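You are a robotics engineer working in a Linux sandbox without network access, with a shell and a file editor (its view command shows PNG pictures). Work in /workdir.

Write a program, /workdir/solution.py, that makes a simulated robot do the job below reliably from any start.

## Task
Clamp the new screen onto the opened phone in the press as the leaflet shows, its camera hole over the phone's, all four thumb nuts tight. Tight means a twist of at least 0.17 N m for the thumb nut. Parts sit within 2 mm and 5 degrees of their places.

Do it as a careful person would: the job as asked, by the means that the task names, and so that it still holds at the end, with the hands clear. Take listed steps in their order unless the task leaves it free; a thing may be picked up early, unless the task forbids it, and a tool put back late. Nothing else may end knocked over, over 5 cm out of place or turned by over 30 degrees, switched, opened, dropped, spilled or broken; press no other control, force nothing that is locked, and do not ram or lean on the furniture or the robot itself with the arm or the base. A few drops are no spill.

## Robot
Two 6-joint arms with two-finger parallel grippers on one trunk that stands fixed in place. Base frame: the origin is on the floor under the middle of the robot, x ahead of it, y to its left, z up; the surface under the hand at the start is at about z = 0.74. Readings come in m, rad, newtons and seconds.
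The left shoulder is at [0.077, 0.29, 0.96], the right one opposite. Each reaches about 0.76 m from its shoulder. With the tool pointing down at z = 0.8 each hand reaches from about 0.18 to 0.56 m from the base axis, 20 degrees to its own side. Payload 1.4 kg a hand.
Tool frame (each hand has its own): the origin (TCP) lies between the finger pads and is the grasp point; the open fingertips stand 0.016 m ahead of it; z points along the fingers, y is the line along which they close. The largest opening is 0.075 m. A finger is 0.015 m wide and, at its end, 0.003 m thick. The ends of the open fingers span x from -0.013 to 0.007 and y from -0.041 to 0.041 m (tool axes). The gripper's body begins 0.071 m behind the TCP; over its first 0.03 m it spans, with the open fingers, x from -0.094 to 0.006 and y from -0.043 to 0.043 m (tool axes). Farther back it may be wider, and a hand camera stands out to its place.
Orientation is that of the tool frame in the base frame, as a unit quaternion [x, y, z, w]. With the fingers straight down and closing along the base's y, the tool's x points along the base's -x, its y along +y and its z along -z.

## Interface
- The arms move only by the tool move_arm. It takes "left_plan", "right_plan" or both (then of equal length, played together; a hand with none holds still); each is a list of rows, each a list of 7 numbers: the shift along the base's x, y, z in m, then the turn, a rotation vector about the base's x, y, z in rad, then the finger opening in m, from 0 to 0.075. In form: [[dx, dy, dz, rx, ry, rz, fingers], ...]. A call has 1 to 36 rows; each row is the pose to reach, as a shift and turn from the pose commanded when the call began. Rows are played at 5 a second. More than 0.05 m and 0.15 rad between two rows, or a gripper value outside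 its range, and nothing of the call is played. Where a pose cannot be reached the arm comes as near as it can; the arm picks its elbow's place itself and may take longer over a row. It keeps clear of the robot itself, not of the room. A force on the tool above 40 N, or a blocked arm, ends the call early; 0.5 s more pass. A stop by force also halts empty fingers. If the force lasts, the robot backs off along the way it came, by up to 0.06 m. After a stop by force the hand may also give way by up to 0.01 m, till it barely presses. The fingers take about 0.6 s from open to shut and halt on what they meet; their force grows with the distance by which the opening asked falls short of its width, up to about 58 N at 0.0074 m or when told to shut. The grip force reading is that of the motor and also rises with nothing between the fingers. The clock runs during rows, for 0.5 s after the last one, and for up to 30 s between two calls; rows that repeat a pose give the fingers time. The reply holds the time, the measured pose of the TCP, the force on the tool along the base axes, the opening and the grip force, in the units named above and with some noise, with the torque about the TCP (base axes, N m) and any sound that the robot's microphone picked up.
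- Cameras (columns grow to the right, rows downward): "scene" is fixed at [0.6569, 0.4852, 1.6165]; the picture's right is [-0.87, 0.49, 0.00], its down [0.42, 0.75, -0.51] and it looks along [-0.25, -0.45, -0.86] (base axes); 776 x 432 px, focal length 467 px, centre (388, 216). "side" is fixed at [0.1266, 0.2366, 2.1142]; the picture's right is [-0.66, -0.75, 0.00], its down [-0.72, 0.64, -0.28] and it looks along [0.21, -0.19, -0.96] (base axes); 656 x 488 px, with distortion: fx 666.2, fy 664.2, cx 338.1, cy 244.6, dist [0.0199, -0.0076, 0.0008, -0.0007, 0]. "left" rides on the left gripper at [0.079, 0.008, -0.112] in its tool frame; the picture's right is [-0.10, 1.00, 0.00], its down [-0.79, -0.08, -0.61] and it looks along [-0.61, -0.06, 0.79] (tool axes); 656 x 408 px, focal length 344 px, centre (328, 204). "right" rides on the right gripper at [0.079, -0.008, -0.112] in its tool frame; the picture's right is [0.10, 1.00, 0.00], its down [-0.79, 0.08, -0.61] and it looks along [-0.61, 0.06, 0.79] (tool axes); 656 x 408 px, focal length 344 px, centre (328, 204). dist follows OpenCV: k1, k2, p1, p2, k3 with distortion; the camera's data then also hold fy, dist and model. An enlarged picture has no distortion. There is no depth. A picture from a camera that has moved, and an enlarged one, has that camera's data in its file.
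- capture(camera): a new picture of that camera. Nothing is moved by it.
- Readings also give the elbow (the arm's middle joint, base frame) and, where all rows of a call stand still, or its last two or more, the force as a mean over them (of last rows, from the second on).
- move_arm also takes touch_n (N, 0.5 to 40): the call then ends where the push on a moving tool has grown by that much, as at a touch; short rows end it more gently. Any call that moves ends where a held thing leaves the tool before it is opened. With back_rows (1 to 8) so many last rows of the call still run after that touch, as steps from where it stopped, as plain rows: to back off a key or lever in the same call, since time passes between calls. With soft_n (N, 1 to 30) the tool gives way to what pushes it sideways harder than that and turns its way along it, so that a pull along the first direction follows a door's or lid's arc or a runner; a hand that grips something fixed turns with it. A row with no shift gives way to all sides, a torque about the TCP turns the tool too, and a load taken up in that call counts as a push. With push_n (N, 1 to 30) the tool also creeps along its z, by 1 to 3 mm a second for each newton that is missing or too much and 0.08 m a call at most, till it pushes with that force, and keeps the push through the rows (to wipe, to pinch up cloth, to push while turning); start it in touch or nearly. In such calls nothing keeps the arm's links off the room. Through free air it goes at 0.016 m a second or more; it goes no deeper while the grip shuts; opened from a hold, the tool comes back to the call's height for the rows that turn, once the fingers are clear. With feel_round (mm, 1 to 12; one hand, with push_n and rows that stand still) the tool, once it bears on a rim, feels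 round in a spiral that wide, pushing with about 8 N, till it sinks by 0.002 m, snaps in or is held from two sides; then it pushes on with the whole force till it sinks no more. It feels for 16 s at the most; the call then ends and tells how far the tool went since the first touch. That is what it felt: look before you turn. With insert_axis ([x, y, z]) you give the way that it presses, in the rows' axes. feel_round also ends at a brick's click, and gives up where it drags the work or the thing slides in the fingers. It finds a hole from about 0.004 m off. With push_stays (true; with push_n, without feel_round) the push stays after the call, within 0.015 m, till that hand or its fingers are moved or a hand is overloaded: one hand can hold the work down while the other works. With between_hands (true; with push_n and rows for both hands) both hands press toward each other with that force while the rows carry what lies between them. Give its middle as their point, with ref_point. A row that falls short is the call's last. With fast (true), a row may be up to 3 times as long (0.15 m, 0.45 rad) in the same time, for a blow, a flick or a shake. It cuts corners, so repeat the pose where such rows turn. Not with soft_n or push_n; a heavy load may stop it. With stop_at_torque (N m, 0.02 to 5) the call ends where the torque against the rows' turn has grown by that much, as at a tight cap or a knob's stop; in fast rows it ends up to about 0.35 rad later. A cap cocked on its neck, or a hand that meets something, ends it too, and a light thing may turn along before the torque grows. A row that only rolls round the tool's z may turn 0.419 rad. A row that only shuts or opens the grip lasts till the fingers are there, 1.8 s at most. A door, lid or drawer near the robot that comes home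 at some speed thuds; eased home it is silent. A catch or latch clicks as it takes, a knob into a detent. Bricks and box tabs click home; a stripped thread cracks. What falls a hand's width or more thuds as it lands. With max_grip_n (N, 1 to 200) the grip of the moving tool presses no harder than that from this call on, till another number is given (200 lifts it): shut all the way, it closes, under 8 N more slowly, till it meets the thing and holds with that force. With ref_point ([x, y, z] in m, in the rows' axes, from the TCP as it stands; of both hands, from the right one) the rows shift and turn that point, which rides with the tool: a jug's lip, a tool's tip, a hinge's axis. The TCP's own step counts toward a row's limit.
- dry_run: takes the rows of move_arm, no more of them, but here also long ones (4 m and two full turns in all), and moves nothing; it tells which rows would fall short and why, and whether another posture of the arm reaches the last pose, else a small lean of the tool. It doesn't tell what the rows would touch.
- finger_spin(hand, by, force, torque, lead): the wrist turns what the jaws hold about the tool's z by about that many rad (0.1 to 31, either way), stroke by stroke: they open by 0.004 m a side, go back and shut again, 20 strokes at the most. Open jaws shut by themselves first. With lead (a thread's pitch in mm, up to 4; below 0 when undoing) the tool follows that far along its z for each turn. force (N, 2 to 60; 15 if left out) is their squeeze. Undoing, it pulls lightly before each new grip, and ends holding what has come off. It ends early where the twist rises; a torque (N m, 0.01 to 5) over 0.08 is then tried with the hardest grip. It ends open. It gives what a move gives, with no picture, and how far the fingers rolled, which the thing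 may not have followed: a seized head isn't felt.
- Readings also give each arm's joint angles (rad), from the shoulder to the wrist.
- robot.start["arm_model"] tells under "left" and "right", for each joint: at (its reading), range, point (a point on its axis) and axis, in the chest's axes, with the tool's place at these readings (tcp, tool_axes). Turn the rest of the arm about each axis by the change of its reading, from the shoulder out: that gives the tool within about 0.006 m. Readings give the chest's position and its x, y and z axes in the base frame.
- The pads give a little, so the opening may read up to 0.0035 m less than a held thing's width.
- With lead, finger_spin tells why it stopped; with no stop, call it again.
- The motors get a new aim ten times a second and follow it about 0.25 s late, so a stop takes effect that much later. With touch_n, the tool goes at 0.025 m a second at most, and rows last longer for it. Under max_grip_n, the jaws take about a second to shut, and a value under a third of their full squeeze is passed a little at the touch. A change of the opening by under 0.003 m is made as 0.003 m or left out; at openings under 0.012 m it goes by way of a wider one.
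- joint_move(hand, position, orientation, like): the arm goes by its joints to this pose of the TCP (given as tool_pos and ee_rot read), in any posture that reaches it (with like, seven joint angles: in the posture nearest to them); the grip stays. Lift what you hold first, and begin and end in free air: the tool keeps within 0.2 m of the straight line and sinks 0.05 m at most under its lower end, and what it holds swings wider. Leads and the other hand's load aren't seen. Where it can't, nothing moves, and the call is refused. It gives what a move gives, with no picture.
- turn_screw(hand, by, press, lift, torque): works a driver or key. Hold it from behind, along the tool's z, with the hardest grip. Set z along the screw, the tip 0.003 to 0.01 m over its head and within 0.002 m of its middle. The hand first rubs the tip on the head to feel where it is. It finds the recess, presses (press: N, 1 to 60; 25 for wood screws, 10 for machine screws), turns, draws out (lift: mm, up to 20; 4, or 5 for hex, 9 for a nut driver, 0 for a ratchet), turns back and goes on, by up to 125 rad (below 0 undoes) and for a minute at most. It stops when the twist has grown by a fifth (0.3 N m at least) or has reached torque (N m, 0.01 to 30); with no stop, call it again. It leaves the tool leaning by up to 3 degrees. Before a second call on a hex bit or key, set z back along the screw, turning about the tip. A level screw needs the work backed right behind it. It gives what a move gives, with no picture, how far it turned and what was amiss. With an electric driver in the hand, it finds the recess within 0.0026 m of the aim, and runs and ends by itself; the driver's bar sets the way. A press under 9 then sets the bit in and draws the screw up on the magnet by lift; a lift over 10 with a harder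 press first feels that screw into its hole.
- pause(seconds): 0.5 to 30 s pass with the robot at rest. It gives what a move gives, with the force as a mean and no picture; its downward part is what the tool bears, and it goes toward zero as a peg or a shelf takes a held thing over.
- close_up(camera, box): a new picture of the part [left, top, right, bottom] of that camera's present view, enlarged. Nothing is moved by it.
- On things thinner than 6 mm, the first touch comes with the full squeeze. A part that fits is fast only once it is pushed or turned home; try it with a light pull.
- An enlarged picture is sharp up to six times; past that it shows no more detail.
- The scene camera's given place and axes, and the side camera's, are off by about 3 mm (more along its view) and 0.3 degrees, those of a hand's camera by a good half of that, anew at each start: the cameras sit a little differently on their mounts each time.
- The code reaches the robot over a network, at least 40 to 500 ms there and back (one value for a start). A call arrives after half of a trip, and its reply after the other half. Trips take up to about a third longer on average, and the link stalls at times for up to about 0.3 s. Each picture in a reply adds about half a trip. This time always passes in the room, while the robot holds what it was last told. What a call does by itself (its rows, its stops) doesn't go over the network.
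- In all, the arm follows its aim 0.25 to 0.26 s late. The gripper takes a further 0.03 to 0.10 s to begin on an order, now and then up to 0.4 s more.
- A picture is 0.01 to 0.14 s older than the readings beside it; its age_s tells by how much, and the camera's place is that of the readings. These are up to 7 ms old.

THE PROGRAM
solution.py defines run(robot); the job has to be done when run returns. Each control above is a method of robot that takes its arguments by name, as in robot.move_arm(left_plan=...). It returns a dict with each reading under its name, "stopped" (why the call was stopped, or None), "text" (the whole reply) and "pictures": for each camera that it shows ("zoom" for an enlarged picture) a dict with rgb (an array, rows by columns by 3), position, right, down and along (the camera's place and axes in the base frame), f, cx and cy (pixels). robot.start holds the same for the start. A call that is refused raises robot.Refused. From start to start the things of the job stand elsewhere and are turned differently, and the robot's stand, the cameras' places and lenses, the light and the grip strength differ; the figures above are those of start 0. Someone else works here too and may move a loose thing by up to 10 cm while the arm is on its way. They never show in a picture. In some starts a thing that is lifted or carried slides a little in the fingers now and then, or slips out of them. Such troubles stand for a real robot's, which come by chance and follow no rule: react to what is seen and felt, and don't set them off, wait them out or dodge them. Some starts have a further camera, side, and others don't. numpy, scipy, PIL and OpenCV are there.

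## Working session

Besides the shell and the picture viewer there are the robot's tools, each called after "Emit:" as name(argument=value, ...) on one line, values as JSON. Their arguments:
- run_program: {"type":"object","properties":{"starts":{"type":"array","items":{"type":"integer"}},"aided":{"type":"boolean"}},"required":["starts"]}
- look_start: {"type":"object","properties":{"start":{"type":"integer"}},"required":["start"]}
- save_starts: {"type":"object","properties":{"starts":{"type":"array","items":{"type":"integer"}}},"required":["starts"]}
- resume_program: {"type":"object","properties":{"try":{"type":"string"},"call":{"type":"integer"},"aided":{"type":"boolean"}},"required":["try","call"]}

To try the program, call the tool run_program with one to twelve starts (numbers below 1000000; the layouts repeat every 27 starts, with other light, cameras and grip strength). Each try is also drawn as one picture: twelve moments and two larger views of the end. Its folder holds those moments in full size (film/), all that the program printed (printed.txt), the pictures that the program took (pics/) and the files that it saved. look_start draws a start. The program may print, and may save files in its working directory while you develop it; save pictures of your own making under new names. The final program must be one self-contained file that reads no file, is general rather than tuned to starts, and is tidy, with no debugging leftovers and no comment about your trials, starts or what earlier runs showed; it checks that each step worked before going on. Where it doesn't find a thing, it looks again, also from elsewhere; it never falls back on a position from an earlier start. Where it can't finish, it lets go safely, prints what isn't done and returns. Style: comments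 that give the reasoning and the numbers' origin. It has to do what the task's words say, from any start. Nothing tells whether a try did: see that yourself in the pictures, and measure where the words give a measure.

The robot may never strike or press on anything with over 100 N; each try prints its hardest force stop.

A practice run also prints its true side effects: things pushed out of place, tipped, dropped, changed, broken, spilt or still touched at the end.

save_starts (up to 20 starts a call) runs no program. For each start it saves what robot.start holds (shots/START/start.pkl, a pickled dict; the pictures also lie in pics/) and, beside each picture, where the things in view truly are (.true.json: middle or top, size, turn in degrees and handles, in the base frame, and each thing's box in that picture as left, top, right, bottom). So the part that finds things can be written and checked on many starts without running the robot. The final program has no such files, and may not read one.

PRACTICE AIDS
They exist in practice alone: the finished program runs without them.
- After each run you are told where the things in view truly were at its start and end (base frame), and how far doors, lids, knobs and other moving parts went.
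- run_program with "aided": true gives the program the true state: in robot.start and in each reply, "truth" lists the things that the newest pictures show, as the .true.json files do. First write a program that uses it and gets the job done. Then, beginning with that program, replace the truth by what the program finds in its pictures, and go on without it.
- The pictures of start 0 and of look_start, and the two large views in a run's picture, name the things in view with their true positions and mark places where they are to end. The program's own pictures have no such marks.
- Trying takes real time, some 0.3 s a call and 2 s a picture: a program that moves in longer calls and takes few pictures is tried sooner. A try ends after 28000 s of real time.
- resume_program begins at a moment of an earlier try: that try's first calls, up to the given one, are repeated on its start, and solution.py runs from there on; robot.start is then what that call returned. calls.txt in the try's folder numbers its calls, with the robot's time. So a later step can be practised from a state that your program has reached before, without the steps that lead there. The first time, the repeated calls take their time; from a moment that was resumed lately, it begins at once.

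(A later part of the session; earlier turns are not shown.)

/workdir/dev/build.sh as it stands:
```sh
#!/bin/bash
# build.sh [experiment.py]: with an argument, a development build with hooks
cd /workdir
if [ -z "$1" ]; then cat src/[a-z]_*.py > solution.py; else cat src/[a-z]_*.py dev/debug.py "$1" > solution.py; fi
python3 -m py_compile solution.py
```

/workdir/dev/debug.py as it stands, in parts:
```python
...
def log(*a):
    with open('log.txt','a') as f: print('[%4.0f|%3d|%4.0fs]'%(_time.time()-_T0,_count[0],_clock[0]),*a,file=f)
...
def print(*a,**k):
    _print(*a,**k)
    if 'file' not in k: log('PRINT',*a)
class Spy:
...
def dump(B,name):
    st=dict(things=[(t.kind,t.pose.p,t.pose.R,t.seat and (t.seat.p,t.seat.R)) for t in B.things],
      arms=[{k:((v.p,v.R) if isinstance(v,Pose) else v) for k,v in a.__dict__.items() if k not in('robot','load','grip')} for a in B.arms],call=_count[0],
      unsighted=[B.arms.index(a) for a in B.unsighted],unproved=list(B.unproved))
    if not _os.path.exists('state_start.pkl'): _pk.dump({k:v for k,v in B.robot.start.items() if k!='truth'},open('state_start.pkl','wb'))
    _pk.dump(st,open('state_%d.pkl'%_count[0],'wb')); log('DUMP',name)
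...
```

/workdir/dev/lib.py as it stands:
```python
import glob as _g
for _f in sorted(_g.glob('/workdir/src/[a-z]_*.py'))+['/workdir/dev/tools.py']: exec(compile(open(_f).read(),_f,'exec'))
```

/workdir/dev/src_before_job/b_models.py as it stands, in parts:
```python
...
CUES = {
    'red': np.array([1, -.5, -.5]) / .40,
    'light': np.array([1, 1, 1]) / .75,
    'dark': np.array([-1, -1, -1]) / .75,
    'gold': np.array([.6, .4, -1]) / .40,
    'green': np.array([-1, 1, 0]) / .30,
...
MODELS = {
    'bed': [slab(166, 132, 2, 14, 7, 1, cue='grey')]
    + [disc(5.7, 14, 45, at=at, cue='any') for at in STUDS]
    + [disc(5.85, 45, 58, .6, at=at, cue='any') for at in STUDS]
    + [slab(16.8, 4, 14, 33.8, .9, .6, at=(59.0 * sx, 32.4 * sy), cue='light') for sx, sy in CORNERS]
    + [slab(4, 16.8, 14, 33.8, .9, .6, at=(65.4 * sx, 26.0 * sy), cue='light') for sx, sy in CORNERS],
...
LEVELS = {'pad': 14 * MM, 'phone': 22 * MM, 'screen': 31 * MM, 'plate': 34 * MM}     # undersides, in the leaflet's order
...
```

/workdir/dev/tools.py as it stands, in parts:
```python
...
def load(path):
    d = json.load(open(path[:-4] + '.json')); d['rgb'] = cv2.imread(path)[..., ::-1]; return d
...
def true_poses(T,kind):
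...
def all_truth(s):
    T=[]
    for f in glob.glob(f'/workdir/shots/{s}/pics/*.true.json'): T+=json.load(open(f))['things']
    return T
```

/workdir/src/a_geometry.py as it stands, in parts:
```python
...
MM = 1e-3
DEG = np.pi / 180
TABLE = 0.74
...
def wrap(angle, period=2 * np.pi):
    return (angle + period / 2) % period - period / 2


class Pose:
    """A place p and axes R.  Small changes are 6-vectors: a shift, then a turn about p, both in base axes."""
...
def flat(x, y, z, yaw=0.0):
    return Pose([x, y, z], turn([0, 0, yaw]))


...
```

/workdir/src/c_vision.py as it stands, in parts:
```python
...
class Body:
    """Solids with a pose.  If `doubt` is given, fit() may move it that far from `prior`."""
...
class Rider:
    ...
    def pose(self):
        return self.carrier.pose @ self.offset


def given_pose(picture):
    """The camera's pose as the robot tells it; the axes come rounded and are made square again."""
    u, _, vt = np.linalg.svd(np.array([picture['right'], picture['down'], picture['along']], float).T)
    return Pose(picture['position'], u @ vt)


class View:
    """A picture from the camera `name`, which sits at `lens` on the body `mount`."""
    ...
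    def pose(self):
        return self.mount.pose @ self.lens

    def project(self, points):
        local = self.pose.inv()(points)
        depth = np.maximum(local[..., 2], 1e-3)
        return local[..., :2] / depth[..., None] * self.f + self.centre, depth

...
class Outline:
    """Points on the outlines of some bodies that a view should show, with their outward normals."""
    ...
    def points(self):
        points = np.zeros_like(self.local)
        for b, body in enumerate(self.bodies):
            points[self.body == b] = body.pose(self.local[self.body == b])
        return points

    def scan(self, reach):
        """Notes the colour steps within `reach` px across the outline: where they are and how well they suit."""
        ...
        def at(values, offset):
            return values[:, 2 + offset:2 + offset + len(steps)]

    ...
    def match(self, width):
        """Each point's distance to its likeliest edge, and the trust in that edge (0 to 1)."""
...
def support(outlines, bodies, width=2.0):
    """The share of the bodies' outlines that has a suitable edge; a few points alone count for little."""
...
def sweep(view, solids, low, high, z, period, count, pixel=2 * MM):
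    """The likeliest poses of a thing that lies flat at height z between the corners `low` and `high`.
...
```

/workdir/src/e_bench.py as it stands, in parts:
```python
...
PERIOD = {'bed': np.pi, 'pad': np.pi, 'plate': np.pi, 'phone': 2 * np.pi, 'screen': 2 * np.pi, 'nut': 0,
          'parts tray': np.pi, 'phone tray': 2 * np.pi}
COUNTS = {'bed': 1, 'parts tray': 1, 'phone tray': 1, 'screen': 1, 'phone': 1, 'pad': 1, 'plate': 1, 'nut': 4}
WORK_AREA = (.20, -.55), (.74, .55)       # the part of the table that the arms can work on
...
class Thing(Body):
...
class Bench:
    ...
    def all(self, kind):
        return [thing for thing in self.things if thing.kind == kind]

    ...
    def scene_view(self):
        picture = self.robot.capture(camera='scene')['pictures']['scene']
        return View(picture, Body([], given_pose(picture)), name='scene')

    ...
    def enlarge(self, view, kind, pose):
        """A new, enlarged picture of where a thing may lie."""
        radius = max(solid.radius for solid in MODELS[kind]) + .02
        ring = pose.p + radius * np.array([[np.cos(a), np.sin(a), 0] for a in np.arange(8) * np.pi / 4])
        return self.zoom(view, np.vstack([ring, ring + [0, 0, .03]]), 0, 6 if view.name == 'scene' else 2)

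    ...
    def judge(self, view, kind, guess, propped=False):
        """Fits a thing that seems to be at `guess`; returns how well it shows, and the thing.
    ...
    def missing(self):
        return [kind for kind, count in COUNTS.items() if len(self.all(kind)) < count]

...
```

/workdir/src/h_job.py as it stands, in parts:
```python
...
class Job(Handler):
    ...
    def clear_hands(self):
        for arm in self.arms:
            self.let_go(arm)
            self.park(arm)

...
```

```bash
cd /workdir && ls runs/037_start3 | grep -v "^v[0-9]" | tr '\n' ' '; ls runs/037_start3/pics | head -12; ls runs/037_start3/pics | wc -l; head -c 900 runs/037_start3/calls.txt; du -sh runs; df -h /workdir | tail -1; cat runs/037_start3/pics/$(ls runs/037_start3/pics | grep json | sed -n 8p)
```

```text
calls.txt film film.png log.txt pics printed.txt solution.py state_23.pkl state_250.pkl state_299.pkl state_31.pkl state_82.pkl state_start.pkl 000_left.json
000_left.png
000_right.json
000_right.png
000_scene.json
000_scene.png
000_side.json
000_side.png
006_scene.json
006_scene.png
007_zoom.json
007_zoom.png
400
1 1.1 s pause
2 5.5 s move_arm
3 6.7 s pause
4 9.5 s move_arm
5 9.6 s capture
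6 10.3 s close_up
7 10.9 s close_up
8 11.9 s close_up
9 12.4 s close_up
10 13.2 s close_up
11 13.8 s close_up
12 14.4 s close_up
13 14.8 s close_up
14 15.0 s close_up
15 15.2 s close_up
16 15.4 s close_up
17 15.7 s close_up
18 21.2 s move_arm
19 22.4 s pause
20 22.5 s capture
21 24.5 s move_arm
22 25.6 s pause
23 25.8 s close_up
24 26.2 s close_up
25 32.0 s move_arm
26 36.7 s move_arm
27 37.8 s pause
28 37.9 s capture
29 40.0 s move_arm
30 41.1 s pause
31 41.2 s close_up
32 46.3 s move_arm
33 47.4 s pause
34 47.5 s capture
35 49.3 s move_arm
36 50.5 s pause
37 50.6 s close_up
38 52.2 s move_arm
39 53.0 s move_arm
40 53.8 s move_arm
41 54.9 s pause
42 55.0 s close_up
43 56.4 s move_arm
44 57.9 s move_arm
45 59.1 s move_arm
46 59.9 s move_arm
47 61.3 s move_arm
48 63.2 s move_arm
49 64.3 s pause
50 64.4 s close_u1.9G	runs
/dev/vda        252G  3.5G   78G   5% /
{"position": [0.2305, -0.7772, 1.3173], "right": [0.9501, -0.312, 0.0], "down": [-0.181, -0.5511, -0.8146], "along": [0.2541, 0.7739, -0.58], "f": 2662.2, "cx": 480.6, "cy": 476.4, "age_s": 0.116}
```

```bash
cd /workdir && cp -r src dev/src_037 && cat > dev/x10.py <<'EOF'
def run(robot):
    R=Spy(robot); B=Job(R); B.clear_hands(); view=B.scene_view(); out={'scene':_count[0],'truth':robot.start['truth']+_truth[0],'g':[]}
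    for kind,count in COUNTS.items():
        z = TABLE + {'screen': 11, 'bed': 0, 'parts tray': 0, 'phone tray': 0}.get(kind, 4) * MM
        size=max(s.radius for s in MODELS[kind]); chosen=[]
        for g in sweep(view, MODELS[kind], *WORK_AREA, z, PERIOD[kind], count + 12):
            if len(chosen)<count+2+(kind=='plate') and all(np.linalg.norm(g.p-o.p)>.6*size for o in chosen):
                chosen.append(g); B.enlarge(view,kind,g); out['g'].append((kind,g.p,g.R,_count[0]))
    _pk.dump(out,open('guesses.pkl','wb'))
EOF
dev/build.sh dev/x10.py
```

```text
(no output)
```

Emit:
run_program(starts=[0,3,4,6,8,9,10,11,12,13,14,15], aided=true)

```text
start 0: the program ran to its end; ended at 20 s after 29 calls; force stops 0; side effects: none; picture: runs/038_start0/film.png
truly, at the start (base frame, m): red press pad middle [0.515, -0.192, 0.748], turned -95.0 degrees; gold opened phone middle [0.535, 0.25, 0.748], turned -84.0 degrees; white-rimmed screen middle [0.53, 0.26, 0.754], turned -175.0 degrees; clear press plate middle [0.525, -0.085, 0.762], turned -95.0 degrees; thumb nut middle [0.426, -0.033, 0.751], turned -95.0 degrees; thumb nut middle [0.421, -0.085, 0.751], turned -95.0 degrees; thumb nut middle [0.416, -0.137, 0.751], turned -95.0 degrees; thumb nut middle [0.411, -0.188, 0.751], turned -95.0 degrees; screen press bed middle [0.51, 0.09, 0.769], turned -90.0 degrees; blue parts tray middle [0.53, 0.296, 0.745], turned -84.0 degrees; blue parts tray middle [0.497, -0.118, 0.745], turned -95.0 degrees
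truly, at the end (base frame, m): red press pad middle [0.515, -0.192, 0.748], turned -95.0 degrees; gold opened phone middle [0.535, 0.25, 0.748], turned -84.0 degrees; white-rimmed screen middle [0.53, 0.26, 0.754], turned -175.0 degrees; clear press plate middle [0.525, -0.085, 0.762], turned -95.0 degrees; thumb nut middle [0.426, -0.033, 0.751], turned -95.0 degrees; thumb nut middle [0.421, -0.085, 0.751], turned -95.0 degrees; thumb nut middle [0.416, -0.137, 0.751], turned -95.0 degrees; thumb nut middle [0.411, -0.188, 0.751], turned -95.0 degrees; blue parts tray middle [0.53, 0.296, 0.745], turned -84.0 degrees

start 3: the program ran to its end; ended at 17 s after 31 calls; force stops 0; side effects: none; picture: runs/038_start3/film.png
truly, at the start (base frame, m): red press pad middle [0.535, -0.342, 0.748], turned -90.0 degrees; gold opened phone middle [0.526, 0.129, 0.748], turned -72.0 degrees; white-rimmed screen middle [0.482, 0.157, 0.754], turned 24.0 degrees; clear press plate middle [0.535, -0.234, 0.762], turned -90.0 degrees; thumb nut middle [0.431, -0.192, 0.751], turned -90.0 degrees; thumb nut middle [0.431, -0.244, 0.751], turned -90.0 degrees; thumb nut middle [0.431, -0.296, 0.751], turned -90.0 degrees; thumb nut middle [0.431, -0.348, 0.751], turned -90.0 degrees; blue parts tray middle [0.51, -0.27, 0.745], turned -90.0 degrees; screen press bed middle [0.51, -0.06, 0.769], turned -90.0 degrees; blue parts tray middle [0.512, 0.173, 0.745], turned -72.0 degrees
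truly, at the end (base frame, m): red press pad middle [0.535, -0.342, 0.748], turned -90.0 degrees; gold opened phone middle [0.526, 0.129, 0.748], turned -72.0 degrees; white-rimmed screen middle [0.482, 0.157, 0.754], turned 24.0 degrees; clear press plate middle [0.535, -0.234, 0.762], turned -90.0 degrees; thumb nut middle [0.431, -0.192, 0.751], turned -90.0 degrees; thumb nut middle [0.431, -0.244, 0.751], turned -90.0 degrees; thumb nut middle [0.431, -0.296, 0.751], turned -90.0 degrees; thumb nut middle [0.431, -0.348, 0.751], turned -90.0 degrees; blue parts tray middle [0.51, -0.27, 0.745], turned -90.0 degrees; blue parts tray middle [0.512, 0.173, 0.745], turned -72.0 degrees

start 4: the program ran to its end; ended at 25 s after 30 calls; force stops 0; side effects: none; picture: runs/038_start4/film.png
truly, at the start (base frame, m): red press pad middle [0.526, -0.24, 0.748], turned -84.0 degrees; gold opened phone middle [0.477, 0.195, 0.748], turned -93.0 degrees; white-rimmed screen middle [0.446, 0.247, 0.754], turned -159.0 degrees; clear press plate middle [0.514, -0.133, 0.762], turned -84.0 degrees; thumb nut middle [0.407, -0.102, 0.751], turned -84.0 degrees; thumb nut middle [0.412, -0.154, 0.751], turned -84.0 degrees; thumb nut middle [0.418, -0.206, 0.751], turned -84.0 degrees; thumb nut middle [0.423, -0.257, 0.751], turned -84.0 degrees; screen press bed middle [0.51, 0.04, 0.769], turned -90.0 degrees; blue parts tray middle [0.479, 0.241, 0.745], turned -93.0 degrees; blue parts tray middle [0.494, -0.171, 0.745], turned -84.0 degrees
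truly, at the end (base frame, m): red press pad middle [0.526, -0.24, 0.748], turned -84.0 degrees; gold opened phone middle [0.477, 0.195, 0.748], turned -93.0 degrees; white-rimmed screen middle [0.446, 0.247, 0.754], turned -159.0 degrees; clear press plate middle [0.514, -0.133, 0.762], turned -84.0 degrees; thumb nut middle [0.407, -0.102, 0.751], turned -84.0 degrees; thumb nut middle [0.412, -0.154, 0.751], turned -84.0 degrees; thumb nut middle [0.418, -0.206, 0.751], turned -84.0 degrees; thumb nut middle [0.423, -0.257, 0.751], turned -84.0 degrees; blue parts tray middle [0.479, 0.241, 0.745], turned -93.0 degrees; blue parts tray middle [0.494, -0.171, 0.745], turned -84.0 degrees

start 6: the program ran to its end; ended at 18 s after 29 calls; force stops 0; side effects: none; picture: runs/038_start6/film.png
truly, at the start (base frame, m): red press pad middle [0.585, -0.279, 0.748], turned -88.0 degrees; gold opened phone middle [0.536, 0.171, 0.748], turned -84.0 degrees; white-rimmed screen middle [0.507, 0.194, 0.754], turned 37.0 degrees; clear press plate middle [0.581, -0.171, 0.762], turned -88.0 degrees; thumb nut middle [0.476, -0.133, 0.751], turned -88.0 degrees; thumb nut middle [0.478, -0.185, 0.751], turned -88.0 degrees; thumb nut middle [0.479, -0.237, 0.751], turned -88.0 degrees; thumb nut middle [0.481, -0.289, 0.751], turned -88.0 degrees; screen press bed middle [0.56, -0.01, 0.769], turned -90.0 degrees; blue parts tray middle [0.531, 0.217, 0.745], turned -84.0 degrees
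truly, at the end (base frame, m): red press pad middle [0.585, -0.279, 0.748], turned -88.0 degrees; gold opened phone middle [0.536, 0.171, 0.748], turned -84.0 degrees; white-rimmed screen middle [0.507, 0.194, 0.754], turned 37.0 degrees; clear press plate middle [0.581, -0.171, 0.762], turned -88.0 degrees; thumb nut middle [0.476, -0.133, 0.751], turned -88.0 degrees; thumb nut middle [0.478, -0.185, 0.751], turned -88.0 degrees; thumb nut middle [0.479, -0.237, 0.751], turned -88.0 degrees; thumb nut middle [0.481, -0.289, 0.751], turned -88.0 degrees; blue parts tray middle [0.531, 0.217, 0.745], turned -84.0 degrees

start 8: the program ran to its end; ended at 13 s after 29 calls; force stops 0; side effects: none; picture: runs/038_start8/film.png
truly, at the start (base frame, m): red press pad middle [0.594, -0.198, 0.748], turned -81.0 degrees; gold opened phone middle [0.556, 0.295, 0.748], turned -85.0 degrees; white-rimmed screen middle [0.587, 0.273, 0.754], turned -51.0 degrees; clear press plate middle [0.577, -0.091, 0.762], turned -81.0 degrees; thumb nut middle [0.468, -0.066, 0.751], turned -81.0 degrees; thumb nut middle [0.476, -0.117, 0.751], turned -81.0 degrees; thumb nut middle [0.484, -0.169, 0.751], turned -81.0 degrees; thumb nut middle [0.492, -0.22, 0.751], turned -81.0 degrees; screen press bed middle [0.56, 0.09, 0.769], turned -90.0 degrees; blue parts tray middle [0.552, 0.341, 0.745], turned -85.0 degrees; blue parts tray middle [0.558, -0.131, 0.745], turned -81.0 degrees
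truly, at the end (base frame, m): red press pad middle [0.594, -0.198, 0.748], turned -81.0 degrees; gold opened phone middle [0.556, 0.295, 0.748], turned -85.0 degrees; white-rimmed screen middle [0.587, 0.273, 0.754], turned -51.0 degrees; clear press plate middle [0.577, -0.091, 0.762], turned -81.0 degrees; thumb nut middle [0.468, -0.066, 0.751], turned -81.0 degrees; thumb nut middle [0.476, -0.117, 0.751], turned -81.0 degrees; thumb nut middle [0.484, -0.169, 0.751], turned -81.0 degrees; thumb nut middle [0.492, -0.22, 0.751], turned -81.0 degrees; blue parts tray middle [0.552, 0.341, 0.745], turned -85.0 degrees

start 9: the program ran to its end; ended at 20 s after 31 calls; force stops 0; side effects: none; picture: runs/038_start9/film.png
truly, at the start (base frame, m): red press pad middle [0.568, -0.282, 0.748], turned -91.0 degrees; gold opened phone middle [0.588, 0.173, 0.748], turned -90.0 degrees; white-rimmed screen middle [0.567, 0.257, 0.753], turned -135.0 degrees; clear press plate middle [0.57, -0.174, 0.762], turned -91.0 degrees; thumb nut middle [0.466, -0.13, 0.751], turned -91.0 degrees; thumb nut middle [0.466, -0.182, 0.751], turned -91.0 degrees; thumb nut middle [0.465, -0.234, 0.751], turned -91.0 degrees; thumb nut middle [0.464, -0.286, 0.751], turned -91.0 degrees; blue parts tray middle [0.544, -0.209, 0.745], turned -91.0 degrees; screen press bed middle [0.56, -0.01, 0.769], turned -90.0 degrees; blue parts tray middle [0.588, 0.219, 0.745], turned -90.0 degrees
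truly, at the end (base frame, m): red press pad middle [0.568, -0.282, 0.748], turned -91.0 degrees; gold opened phone middle [0.588, 0.173, 0.748], turned -90.0 degrees; white-rimmed screen middle [0.567, 0.257, 0.753], turned -135.0 degrees; clear press plate middle [0.57, -0.174, 0.762], turned -91.0 degrees; thumb nut middle [0.466, -0.13, 0.751], turned -91.0 degrees; thumb nut middle [0.466, -0.182, 0.751], turned -91.0 degrees; thumb nut middle [0.465, -0.234, 0.751], turned -91.0 degrees; thumb nut middle [0.464, -0.286, 0.751], turned -91.0 degrees; blue parts tray middle [0.544, -0.209, 0.745], turned -91.0 degrees

start 10: the program ran to its end; ended at 15 s after 28 calls; force stops 0; side effects: none; picture: runs/038_start10/film.png
truly, at the start (base frame, m): red press pad middle [0.535, -0.392, 0.748], turned -90.0 degrees; gold opened phone middle [0.523, 0.055, 0.748], turned -90.0 degrees; white-rimmed screen middle [0.455, 0.099, 0.754], turned 13.0 degrees; clear press plate middle [0.535, -0.284, 0.762], turned -90.0 degrees; thumb nut middle [0.431, -0.242, 0.751], turned -90.0 degrees; thumb nut middle [0.431, -0.294, 0.751], turned -90.0 degrees; thumb nut middle [0.431, -0.346, 0.751], turned -90.0 degrees; thumb nut middle [0.431, -0.398, 0.751], turned -90.0 degrees; blue parts tray middle [0.51, -0.32, 0.745], turned -90.0 degrees; blue parts tray middle [0.522, 0.101, 0.745], turned -90.0 degrees; screen press bed middle [0.51, -0.11, 0.769], turned -90.0 degrees
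truly, at the end (base frame, m): red press pad middle [0.535, -0.392, 0.748], turned -90.0 degrees; gold opened phone middle [0.523, 0.055, 0.748], turned -90.0 degrees; white-rimmed screen middle [0.455, 0.099, 0.754], turned 13.0 degrees; clear press plate middle [0.535, -0.284, 0.762], turned -90.0 degrees; thumb nut middle [0.431, -0.242, 0.751], turned -90.0 degrees; thumb nut middle [0.431, -0.294, 0.751], turned -90.0 degrees; thumb nut middle [0.431, -0.346, 0.751], turned -90.0 degrees; thumb nut middle [0.431, -0.398, 0.751], turned -90.0 degrees; blue parts tray middle [0.51, -0.32, 0.745], turned -90.0 degrees

start 11: the program ran to its end; ended at 17 s after 31 calls; force stops 0; side effects: none; picture: runs/038_start11/film.png
truly, at the start (base frame, m): red press pad middle [0.567, -0.333, 0.748], turned -89.0 degrees; gold opened phone middle [0.569, 0.107, 0.748], turned -92.0 degrees; white-rimmed screen middle [0.594, 0.223, 0.752], turned -101.0 degrees; clear press plate middle [0.565, -0.225, 0.762], turned -89.0 degrees; thumb nut middle [0.461, -0.185, 0.751], turned -89.0 degrees; thumb nut middle [0.462, -0.237, 0.751], turned -89.0 degrees; thumb nut middle [0.462, -0.289, 0.751], turned -89.0 degrees; thumb nut middle [0.463, -0.341, 0.751], turned -89.0 degrees; blue parts tray middle [0.57, 0.153, 0.745], turned -92.0 degrees; blue parts tray middle [0.541, -0.262, 0.745], turned -89.0 degrees; screen press bed middle [0.56, -0.06, 0.769], turned -90.0 degrees
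truly, at the end (base frame, m): red press pad middle [0.567, -0.333, 0.748], turned -89.0 degrees; gold opened phone middle [0.569, 0.107, 0.748], turned -92.0 degrees; white-rimmed screen middle [0.594, 0.223, 0.752], turned -101.0 degrees; clear press plate middle [0.565, -0.225, 0.762], turned -89.0 degrees; thumb nut middle [0.461, -0.185, 0.751], turned -89.0 degrees; thumb nut middle [0.462, -0.237, 0.751], turned -89.0 degrees; thumb nut middle [0.462, -0.289, 0.751], turned -89.0 degrees; thumb nut middle [0.463, -0.341, 0.751], turned -89.0 degrees; blue parts tray middle [0.541, -0.262, 0.745], turned -89.0 degrees

start 12: the program ran to its end; ended at 23 s after 29 calls; force stops 0; side effects: none; picture: runs/038_start12/film.png
truly, at the start (base frame, m): red press pad middle [0.568, -0.244, 0.748], turned -97.0 degrees; gold opened phone middle [0.529, 0.232, 0.748], turned -116.0 degrees; white-rimmed screen middle [0.582, 0.29, 0.753], turned -10.0 degrees; clear press plate middle [0.581, -0.137, 0.762], turned -97.0 degrees; thumb nut middle [0.483, -0.083, 0.751], turned -97.0 degrees; thumb nut middle [0.476, -0.135, 0.751], turned -97.0 degrees; thumb nut middle [0.47, -0.186, 0.751], turned -97.0 degrees; thumb nut middle [0.464, -0.238, 0.751], turned -97.0 degrees; blue parts tray middle [0.552, -0.17, 0.745], turned -97.0 degrees; screen press bed middle [0.56, 0.04, 0.769], turned -90.0 degrees; blue parts tray middle [0.55, 0.273, 0.745], turned -116.0 degrees
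truly, at the end (base frame, m): red press pad middle [0.568, -0.244, 0.748], turned -97.0 degrees; gold opened phone middle [0.529, 0.232, 0.748], turned -116.0 degrees; white-rimmed screen middle [0.582, 0.29, 0.753], turned -10.0 degrees; clear press plate middle [0.581, -0.137, 0.762], turned -97.0 degrees; thumb nut middle [0.483, -0.083, 0.751], turned -97.0 degrees; thumb nut middle [0.476, -0.135, 0.751], turned -97.0 degrees; thumb nut middle [0.47, -0.186, 0.751], turned -97.0 degrees; thumb nut middle [0.464, -0.238, 0.751], turned -97.0 degrees; blue parts tray middle [0.55, 0.273, 0.745], turned -116.0 degrees

start 13: the program ran to its end; ended at 14 s after 30 calls; force stops 0; side effects: none; picture: runs/038_start13/film.png
truly, at the start (base frame, m): red press pad middle [0.611, -0.236, 0.748], turned -89.0 degrees; gold opened phone middle [0.586, 0.225, 0.748], turned -102.0 degrees; white-rimmed screen middle [0.541, 0.328, 0.752], turned 123.0 degrees; clear press plate middle [0.61, -0.128, 0.762], turned -89.0 degrees; thumb nut middle [0.505, -0.087, 0.751], turned -89.0 degrees; thumb nut middle [0.506, -0.139, 0.751], turned -89.0 degrees; thumb nut middle [0.506, -0.191, 0.751], turned -89.0 degrees; thumb nut middle [0.507, -0.243, 0.751], turned -89.0 degrees; screen press bed middle [0.61, 0.04, 0.769], turned -90.0 degrees; blue parts tray middle [0.595, 0.27, 0.745], turned -102.0 degrees
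truly, at the end (base frame, m): red press pad middle [0.611, -0.236, 0.748], turned -89.0 degrees; gold opened phone middle [0.586, 0.225, 0.748], turned -102.0 degrees; white-rimmed screen middle [0.541, 0.328, 0.752], turned 123.0 degrees; clear press plate middle [0.61, -0.128, 0.762], turned -89.0 degrees; thumb nut middle [0.505, -0.087, 0.751], turned -89.0 degrees; thumb nut middle [0.506, -0.139, 0.751], turned -89.0 degrees; thumb nut middle [0.506, -0.191, 0.751], turned -89.0 degrees; thumb nut middle [0.507, -0.243, 0.751], turned -89.0 degrees

start 14: the program ran to its end; ended at 29 s after 29 calls; force stops 0; side effects: none; picture: runs/038_start14/film.png
truly, at the start (base frame, m): red press pad middle [0.584, -0.292, 0.748], turned -92.0 degrees; gold opened phone middle [0.53, 0.181, 0.748], turned -96.0 degrees; white-rimmed screen middle [0.489, 0.24, 0.754], turned -52.0 degrees; clear press plate middle [0.588, -0.184, 0.762], turned -92.0 degrees; thumb nut middle [0.486, -0.138, 0.751], turned -92.0 degrees; thumb nut middle [0.484, -0.19, 0.751], turned -92.0 degrees; thumb nut middle [0.482, -0.242, 0.751], turned -92.0 degrees; thumb nut middle [0.479, -0.294, 0.751], turned -92.0 degrees; blue parts tray middle [0.562, -0.219, 0.745], turned -92.0 degrees; screen press bed middle [0.56, -0.01, 0.769], turned -90.0 degrees; blue parts tray middle [0.534, 0.226, 0.745], turned -96.0 degrees
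truly, at the end (base frame, m): red press pad middle [0.584, -0.292, 0.748], turned -92.0 degrees; gold opened phone middle [0.53, 0.181, 0.748], turned -96.0 degrees; white-rimmed screen middle [0.489, 0.24, 0.754], turned -52.0 degrees; clear press plate middle [0.588, -0.184, 0.762], turned -92.0 degrees; thumb nut middle [0.486, -0.138, 0.751], turned -92.0 degrees; thumb nut middle [0.484, -0.19, 0.751], turned -92.0 degrees; thumb nut middle [0.482, -0.242, 0.751], turned -92.0 degrees; thumb nut middle [0.479, -0.294, 0.751], turned -92.0 degrees; blue parts tray middle [0.534, 0.226, 0.745], turned -96.0 degrees

start 15: the program ran to its end; ended at 20 s after 31 calls; force stops 0; side effects: none; picture: runs/038_start15/film.png
truly, at the start (base frame, m): red press pad middle [0.534, -0.24, 0.748], turned -88.0 degrees; gold opened phone middle [0.442, 0.177, 0.748], turned -93.0 degrees; white-rimmed screen middle [0.501, 0.269, 0.752], turned -14.0 degrees; clear press plate middle [0.531, -0.132, 0.762], turned -88.0 degrees; thumb nut middle [0.426, -0.093, 0.751], turned -88.0 degrees; thumb nut middle [0.428, -0.145, 0.751], turned -88.0 degrees; thumb nut middle [0.429, -0.197, 0.751], turned -88.0 degrees; thumb nut middle [0.431, -0.249, 0.751], turned -88.0 degrees; blue parts tray middle [0.507, -0.169, 0.745], turned -88.0 degrees; screen press bed middle [0.51, 0.04, 0.769], turned -90.0 degrees; blue parts tray middle [0.466, 0.251, 0.745], turned -91.0 degrees
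truly, at the end (base frame, m): red press pad middle [0.534, -0.24, 0.748], turned -88.0 degrees; gold opened phone middle [0.442, 0.177, 0.748], turned -93.0 degrees; white-rimmed screen middle [0.501, 0.269, 0.752], turned -14.0 degrees; clear press plate middle [0.531, -0.132, 0.762], turned -88.0 degrees; thumb nut middle [0.426, -0.093, 0.751], turned -88.0 degrees; thumb nut middle [0.428, -0.145, 0.751], turned -88.0 degrees; thumb nut middle [0.429, -0.197, 0.751], turned -88.0 degrees; thumb nut middle [0.431, -0.249, 0.751], turned -88.0 degrees; blue parts tray middle [0.466, 0.251, 0.745], turned -91.0 degrees; blue parts tray middle [0.507, -0.169, 0.745], turned -88.0 degrees
```

```bash
cd /workdir && cat > dev/pres1.py <<'EOF'
exec(open('/workdir/dev/lib.py').read())
import sys
# fit all guesses once and store the fitted poses
def pic(run,n): return load(glob.glob(run+'/pics/%03d_*.png'%n)[0])
class FakeBench(Bench):
    def __init__(s): s.things=[]; s.arms=[]
if __name__=='__main__':
  part=int(sys.argv[1]); res=[]
  for run in sorted(glob.glob('/workdir/runs/038_*'))[part::2]:
    G=pickle.load(open(run+'/guesses.pkl','rb')); s=int(run.split('start')[1]); T=all_truth(s); B=FakeBench()
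    for kind,p,R,n in G['g']:
        pi=pic(run,n); view=View(pi,Body([],given_pose(pi)),name='scene'); guess=Pose(p,R)
        turns = (0, np.pi) if PERIOD[kind] > np.pi else (0, np.pi / 2) if kind == 'parts tray' else (0,)
        lies = (True,) if kind == 'screen' else (False, True) if kind in LEVELS else (False,)
        best=None
        for yaw in turns:
            for propped in lies:
                v,t=B.judge(view,kind,guess@flat(0,0,0,yaw),propped)
                tp=true_poses(T,kind); ok=any(np.linalg.norm(t.pose.p[:2]-q.p[:2])<.018 and (PERIOD[kind]==0 or abs(wrap(t.pose.yaw-q.yaw,PERIOD[kind]))<4*DEG) for q in tp)
                res.append(dict(run=run,s=s,n=n,kind=kind,p=t.pose.p,R=t.pose.R,propped=propped,v=v,ok=ok,others=[(o.kind,o.pose.p,o.pose.R) for o in B.things]))
                if ok and (best is None or v>best[0]): best=(v,t)
        if best and kind in B.missing(): B.things.append(best[1])
    print(s,'missing',B.missing(),flush=True)
  pickle.dump(res,open('/workdir/dev/pres_%d.pkl'%part,'wb'))
EOF
export OMP_NUM_THREADS=1; (python3 dev/pres1.py 0 & python3 dev/pres1.py 1; wait)
```

```text
Traceback (most recent call last):
  File "/workdir/dev/pres1.py", line 12, in <module>
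    pi=pic(run,n); view=View(pi,Body([],given_pose(pi)),name='scene'); guess=Pose(p,R)
  File "/workdir/dev/pres1.py", line 4, in pic
    def pic(run,n): return load(glob.glob(run+'/pics/%03d_*.png'%n)[0])
                                ~~~~~~~~~~~~~~~~~~~~~~~~~~~~~~~~~~~^^^
IndexError: list index out of range
Traceback (most recent call last):
  File "/workdir/dev/pres1.py", line 12, in <module>
    pi=pic(run,n); view=View(pi,Body([],given_pose(pi)),name='scene'); guess=Pose(p,R)
  File "/workdir/dev/pres1.py", line 4, in pic
    def pic(run,n): return load(glob.glob(run+'/pics/%03d_*.png'%n)[0])
                                ~~~~~~~~~~~~~~~~~~~~~~~~~~~~~~~~~~~^^^
IndexError: list index out of range
```

```bash
cd /workdir && ls runs/038_start0 runs/038_start0/pics | tr '\n' ' '; python3 -c "
import pickle;G=pickle.load(open('runs/038_start0/guesses.pkl','rb'));print(G['scene'],[(g[0],g[3]) for g in G['g']])"; cat runs/038_start0/calls.txt | tr '\n' ';'
```

```text
runs/038_start0: calls.txt film film.png guesses.pkl pics printed.txt solution.py  runs/038_start0/pics: 000_left.json 000_left.png 000_right.json 000_right.png 000_scene.json 000_scene.png 000_side.json 000_side.png 006_scene.json 006_scene.png 007_zoom.json 007_zoom.png 008_zoom.json 008_zoom.png 009_zoom.json 009_zoom.png 010_zoom.json 010_zoom.png 011_zoom.json 011_zoom.png 012_zoom.json 012_zoom.png 013_zoom.json 013_zoom.png 014_zoom.json 014_zoom.png 015_zoom.json 015_zoom.png 017_zoom.json 017_zoom.png 018_zoom.json 018_zoom.png 019_zoom.json 019_zoom.png 020_zoom.json 020_zoom.png 021_zoom.json 021_zoom.png 022_zoom.json 022_zoom.png 023_zoom.json 023_zoom.png 024_zoom.json 024_zoom.png 025_zoom.json 025_zoom.png 026_zoom.json 026_zoom.png 027_zoom.json 027_zoom.png 028_zoom.json 028_zoom.png 030_zoom.json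 030_zoom.png 031_zoom.json 031_zoom.png 032_zoom.json 032_zoom.png 5 [('bed', 6), ('bed', 7), ('bed', 8), ('parts tray', 9), ('parts tray', 10), ('phone tray', 11), ('phone tray', 12), ('screen', 13), ('screen', 14), ('phone', 15), ('phone', 16), ('pad', 17), ('pad', 18), ('pad', 19), ('plate', 20), ('plate', 21), ('plate', 22), ('plate', 23), ('nut', 24), ('nut', 25), ('nut', 26), ('nut', 27), ('nut', 28), ('nut', 29)]
1 1.2 s pause;2 5.0 s move_arm;3 6.2 s pause;4 8.5 s move_arm;5 8.7 s capture;6 9.6 s close_up;7 10.0 s close_up;8 10.3 s close_up;9 10.9 s close_up;10 11.3 s close_up;11 12.6 s close_up;12 12.9 s close_up;13 13.6 s close_up;14 14.0 s close_up;15 14.9 s close_up;16 15.2 s close_up;17 15.7 s close_up;18 16.0 s close_up;19 16.3 s close_up;20 17.0 s close_up;21 17.4 s close_up;22 17.7 s close_up;23 18.1 s close_up;24 18.4 s close_up;25 18.8 s close_up;26 19.1 s close_up;27 19.5 s close_up;28 19.8 s close_up;29 20.1 s close_up;
```

```bash
cd /workdir && python3 - <<'EOF'
s=open('dev/pres1.py').read()
s=s.replace("def pic(run,n): return load(glob.glob(run+'/pics/%03d_*.png'%n)[0])","""def pic(run,n):
    calls=[int(l.split()[0]) for l in open(run+'/calls.txt') if l.split()[-1] in('capture','close_up')]
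    files=sorted((f for f in glob.glob(run+'/pics/*.png') if '/000_' not in f),key=lambda f:int(f.split('/')[-1].split('_')[0]))
    assert len(calls)==len(files),(len(calls),len(files))
    return load(files[calls.index(n)])""")
open('dev/pres1.py','w').write(s)
EOF
export OMP_NUM_THREADS=1; (python3 dev/pres1.py 0 & python3 dev/pres1.py 1; wait)
```

```text
10 missing []
0 missing []
12 missing ['phone tray']
11 missing []
14 missing []
13 missing ['parts tray']
3 missing []
15 missing []
6 missing ['parts tray']
4 missing []
9 missing []
8 missing []
```

```bash
cd /workdir && cat > dev/pres2.py <<'EOF'
__name__='x'; exec(open('/workdir/dev/pres1.py').read())
res=pickle.load(open('dev/pres_0.pkl','rb'))+pickle.load(open('dev/pres_1.pkl','rb'))
cache={}
def outline_of(r):
    key=(r['run'],r['n'])
    if key not in cache: cache.clear(); pi=pic(*key); cache[key]=View(pi,Body([],given_pose(pi)),name='scene')
    t=Thing(r['kind'],Pose(r['p'],r['R'])); others=[Thing(k,Pose(p,R)) for k,p,R in r['others'] if 'tray' not in k and np.linalg.norm(p-r['p'])>.02 or (k!=r['kind'] and 'tray' not in k)]
    o=Outline(cache[key],[t],others); o.scan(5); return o
def steps(o,reach=1):
    "signed cue step per point, at offsets"
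    view=o.view; st=view.project(o.points())[0]
    lines=st[:,None]+np.arange(-reach-2,reach+3)[:,None]*o.normal[:,None]; tang=o.normal[:,None,::-1]*[1,-1]
    col=np.mean([cv2.remap(view.rgb,(lines+k*tang).astype(np.float32),None,cv2.INTER_LINEAR,borderMode=cv2.BORDER_REPLICATE) for k in(-1.3,0,1.3)],0)
    lg=np.log(col+12); n=2*reach+1; at=lambda k:lg[:,2+k:2+k+n]
    step=(at(-1)+at(-2)-at(1)-at(2))/2; sc=np.linalg.norm(step,axis=2)/.35
    for k,c in enumerate(CUES.values()):
        if c is not None: sc[o.cue==k]=step[o.cue==k]@c
    return sc,step
def groups(o):
    b=np.rint(np.arctan2(o.normal[:,1],o.normal[:,0])/(np.pi/4)).astype(int)%8
    return (o.body*100+o.solid)*8+b
def m_median(o,sat=.3,skip=('any',),pw=1):
    if not len(o.table): return 0
    sc,_=steps(o); g=groups(o); F=W=0
    for k in np.unique(g):
        m=g==k
        if list(CUES)[o.cue[m][0]] in skip: continue
        w=o.weight[m].sum()**pw; F+=w*np.clip(np.median(sc[m],0).max()/sat,0,1); W+=w
    return F/(W+6**pw)
def m_sat(o,thr=.25):
    if not len(o.table): return 0
    t=o.match(2)[1]; return o.weight@np.clip(t/thr/2,0,1)/(o.weight.sum()+6)
M={'old':lambda o:support([o],o.bodies),'sat':m_sat,'med.3':m_median,'med.5':lambda o:m_median(o,.5),'med.3nc':lambda o:m_median(o,.3,('any','clear')),'med.5sq':lambda o:m_median(o,.5,pw=.5)}
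for r in res:
    o=outline_of(r); r['m']={k:f(o) for k,f in M.items()}
for kind in COUNTS:
    print(kind)
    for k in M:
        bestok={}
        for r in res:
            if r['kind']==kind and r['ok']: key=(r['s'],r['n']); bestok[key]=max(bestok.get(key,0),r['m'][k])
        ph=sorted([(r['m'][k],r['s'],r['n']) for r in res if r['kind']==kind and not r['ok'] and (r['s'],r['n']) not in bestok],reverse=True)
        wr=sorted([(r['m'][k]-bestok[r['s'],r['n']],r['s']) for r in res if r['kind']==kind and not r['ok'] and (r['s'],r['n']) in bestok],reverse=True)
        tv=sorted((v,s,n) for (s,n),v in bestok.items())
        print('  %-8s true'%k,' '.join('%.2f(%d/%d)'%x for x in tv[:3]),'med %.2f'%np.median([t[0] for t in tv]),'| phantom',' '.join('%.2f(%d/%d)'%x for x in ph[:3]),'| wrong',' '.join('%.2f(%d)'%x for x in wr[:2]))
EOF
python3 dev/pres2.py
```

```text
bed
  old      true 0.49(14/6) 0.51(9/6) 0.54(12/6) med 0.66 | phantom 0.23(15/7) 0.22(4/7) 0.21(12/8) | wrong 
  sat      true 0.78(12/6) 0.80(14/6) 0.80(9/6) med 0.91 | phantom 0.32(4/7) 0.31(15/7) 0.29(12/8) | wrong 
  med.3    true 0.89(0/6) 0.95(9/6) 0.95(14/6) med 0.99 | phantom 0.38(12/8) 0.38(4/8) 0.37(14/8) | wrong 
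  med.5    true 0.88(0/6) 0.94(9/6) 0.95(14/6) med 0.99 | phantom 0.35(4/8) 0.34(15/7) 0.34(12/8) | wrong 
  med.3nc  true 0.89(0/6) 0.95(9/6) 0.95(14/6) med 0.99 | phantom 0.38(12/8) 0.38(4/8) 0.37(14/8) | wrong 
  med.5sq  true 0.78(0/6) 0.89(14/6) 0.90(9/6) med 0.98 | phantom 0.29(14/8) 0.24(4/7) 0.24(14/7) | wrong 
parts tray
  old      true 0.37(9/9) 0.46(11/9) 0.47(0/9) med 0.55 | phantom 0.67(13/8) 0.59(6/8) 0.53(3/10) | wrong 0.09(9) -0.02(11)
  sat      true 0.51(9/9) 0.66(11/9) 0.72(0/9) med 0.85 | phantom 0.95(13/8) 0.92(6/8) 0.69(15/10) | wrong 0.18(9) -0.03(11)
  med.3    true 0.94(3/9) 0.95(9/9) 0.96(4/9) med 0.96 | phantom 0.96(6/8) 0.96(13/8) 0.78(15/10) | wrong -0.21(15) -0.22(9)
  med.5    true 0.81(9/9) 0.94(3/9) 0.96(4/9) med 0.96 | phantom 0.96(6/8) 0.96(13/8) 0.78(15/10) | wrong -0.08(9) -0.21(15)
  med.3nc  true 0.94(3/9) 0.95(9/9) 0.96(4/9) med 0.96 | phantom 0.96(6/8) 0.96(13/8) 0.78(15/10) | wrong -0.21(15) -0.22(9)
  med.5sq  true 0.76(9/9) 0.85(3/9) 0.92(15/9) med 0.92 | phantom 0.92(6/8) 0.92(13/8) 0.69(15/10) | wrong -0.10(9) -0.23(15)
phone tray
  old      true 0.38(11/11) 0.39(9/12) 0.39(14/12) med 0.55 | phantom 0.49(3/12) 0.47(8/12) 0.47(8/12) | wrong 0.09(9) 0.06(13)
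  sat      true 0.53(9/12) 0.60(11/11) 0.60(14/12) med 0.76 | phantom 0.62(12/11) 0.62(3/12) 0.62(15/12) | wrong 0.10(14) 0.09(9)
  med.3    true 0.95(11/11) 0.95(9/12) 0.96(0/11) med 0.96 | phantom 0.95(12/11) 0.74(15/12) 0.73(15/12) | wrong 0.00(9) 0.00(0)
  med.5    true 0.91(11/11) 0.95(9/12) 0.96(0/11) med 0.96 | phantom 0.88(12/11) 0.73(15/12) 0.73(15/12) | wrong 0.00(9) 0.00(0)
  med.3nc  true 0.95(11/11) 0.95(9/12) 0.96(0/11) med 0.96 | phantom 0.95(12/11) 0.74(15/12) 0.73(15/12) | wrong 0.00(9) 0.00(0)
  med.5sq  true 0.84(11/11) 0.89(9/12) 0.90(15/11) med 0.92 | phantom 0.82(12/11) 0.72(15/12) 0.71(15/12) | wrong 0.00(9) 0.00(8)
screen
  old      true 0.84(15/13) 0.85(10/12) 0.91(6/12) med 0.91 | phantom 0.63(14/15) 0.61(12/14) 0.60(13/15) | wrong -0.10(10) -0.10(11)
  sat      true 0.89(10/12) 0.90(15/13) 0.93(6/12) med 0.98 | phantom 0.73(13/15) 0.71(10/13) 0.70(12/14) | wrong 0.01(10) -0.06(15)
  med.3    true 0.88(15/13) 0.98(8/13) 0.98(10/12) med 0.98 | phantom 0.89(3/14) 0.88(15/14) 0.86(10/13) | wrong -0.04(11) -0.04(15)
  med.5    true 0.88(15/13) 0.95(10/12) 0.98(8/13) med 0.98 | phantom 0.87(15/14) 0.82(10/13) 0.80(3/14) | wrong -0.02(10) -0.04(11)
  med.3nc  true 0.88(15/13) 0.98(8/13) 0.98(10/12) med 0.98 | phantom 0.89(3/14) 0.88(15/14) 0.86(10/13) | wrong -0.04(11) -0.04(15)
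  med.5sq  true 0.87(15/13) 0.94(10/12) 0.96(8/13) med 0.97 | phantom 0.79(12/14) 0.77(10/13) 0.75(4/14) | wrong -0.12(11) -0.13(10)
phone
  old      true 0.74(0/15) 0.80(12/15) 0.85(6/14) med 0.87 | phantom 0.60(12/16) 0.59(12/16) 0.59(12/16) | wrong -0.17(3) -0.22(6)
  sat      true 0.83(0/15) 0.93(12/15) 0.93(4/16) med 0.94 | phantom 0.81(12/16) 0.81(12/16) 0.80(12/16) | wrong -0.16(3) -0.23(6)
  med.3    true 0.90(0/15) 0.97(15/16) 0.97(8/14) med 0.99 | phantom 0.90(4/17) 0.89(4/17) 0.85(8/15) | wrong -0.15(3) -0.19(6)
  med.5    true 0.90(0/15) 0.95(15/16) 0.97(8/14) med 0.98 | phantom 0.85(8/15) 0.85(8/15) 0.85(14/17) | wrong -0.15(3) -0.21(6)
  med.3nc  true 0.90(0/15) 0.97(15/16) 0.97(8/14) med 0.99 | phantom 0.90(4/17) 0.89(4/17) 0.85(8/15) | wrong -0.15(3) -0.19(6)
  med.5sq  true 0.90(0/15) 0.94(15/16) 0.95(10/14) med 0.97 | phantom 0.84(8/15) 0.83(8/15) 0.82(14/17) | wrong -0.21(3) -0.26(8)
pad
  old      true 0.87(0/17) 0.88(9/19) 0.90(14/18) med 0.92 | phantom 0.63(4/19) 0.61(12/19) 0.61(3/20) | wrong 
  sat      true 0.93(0/17) 0.97(8/17) 0.97(14/18) med 0.97 | phantom 0.92(4/20) 0.90(12/19) 0.90(12/19) | wrong 
  med.3    true 0.97(8/17) 0.97(14/18) 0.97(10/16) med 0.97 | phantom 0.97(13/19) 0.97(11/20) 0.97(3/20) | wrong 
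  med.5    true 0.97(8/17) 0.97(14/18) 0.97(10/16) med 0.97 | phantom 0.97(13/19) 0.97(3/20) 0.97(4/19) | wrong 
  med.3nc  true 0.97(8/17) 0.97(14/18) 0.97(10/16) med 0.97 | phantom 0.97(13/19) 0.97(11/20) 0.97(3/20) | wrong 
  med.5sq  true 0.93(14/18) 0.93(15/19) 0.93(8/17) med 0.93 | phantom 0.93(13/19) 0.93(4/19) 0.93(9/21) | wrong 
plate
  old      true 0.63(0/20) 0.77(10/19) 0.80(4/21) med 0.83 | phantom 0.60(15/23) 0.45(14/22) 0.45(4/22) | wrong 
  sat      true 0.78(0/20) 0.94(10/19) 0.95(13/21) med 0.96 | phantom 0.71(15/23) 0.54(4/22) 0.53(12/22) | wrong 
  med.3    true 0.96(0/20) 0.98(15/22) 0.98(4/21) med 0.98 | phantom 0.83(15/23) 0.78(3/23) 0.75(4/22) | wrong 
  med.5    true 0.93(0/20) 0.96(13/21) 0.96(4/21) med 0.97 | phantom 0.81(15/23) 0.74(4/22) 0.69(4/22) | wrong 
  med.3nc  true 0.93(4/21) 0.93(8/20) 0.93(13/21) med 0.93 | phantom 0.67(12/21) 0.60(15/23) 0.56(3/23) | wrong 
  med.5sq  true 0.87(0/20) 0.93(13/21) 0.93(4/21) med 0.95 | phantom 0.71(15/23) 0.62(4/22) 0.58(12/22) | wrong 
nut
  old      true 0.61(12/24) 0.62(3/29) 0.62(12/27) med 0.68 | phantom 0.52(12/29) 0.44(13/29) 0.37(8/29) | wrong 
  sat      true 0.80(12/24) 0.81(12/25) 0.81(10/24) med 0.86 | phantom 0.69(12/29) 0.52(13/29) 0.51(8/29) | wrong 
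  med.3    true 0.86(12/25) 0.86(10/24) 0.86(11/26) med 0.91 | phantom 0.77(12/29) 0.68(13/29) 0.67(12/28) | wrong 
  med.5    true 0.86(12/25) 0.86(10/24) 0.86(11/26) med 0.91 | phantom 0.76(12/29) 0.67(12/28) 0.66(13/29) | wrong 
  med.3nc  true 0.86(12/25) 0.86(10/24) 0.86(11/26) med 0.91 | phantom 0.77(12/29) 0.68(13/29) 0.67(12/28) | wrong 
  med.5sq  true 0.81(12/25) 0.82(3/28) 0.84(10/24) med 0.91 | phantom 0.81(12/29) 0.78(12/28) 0.71(13/29) | wrong 
```

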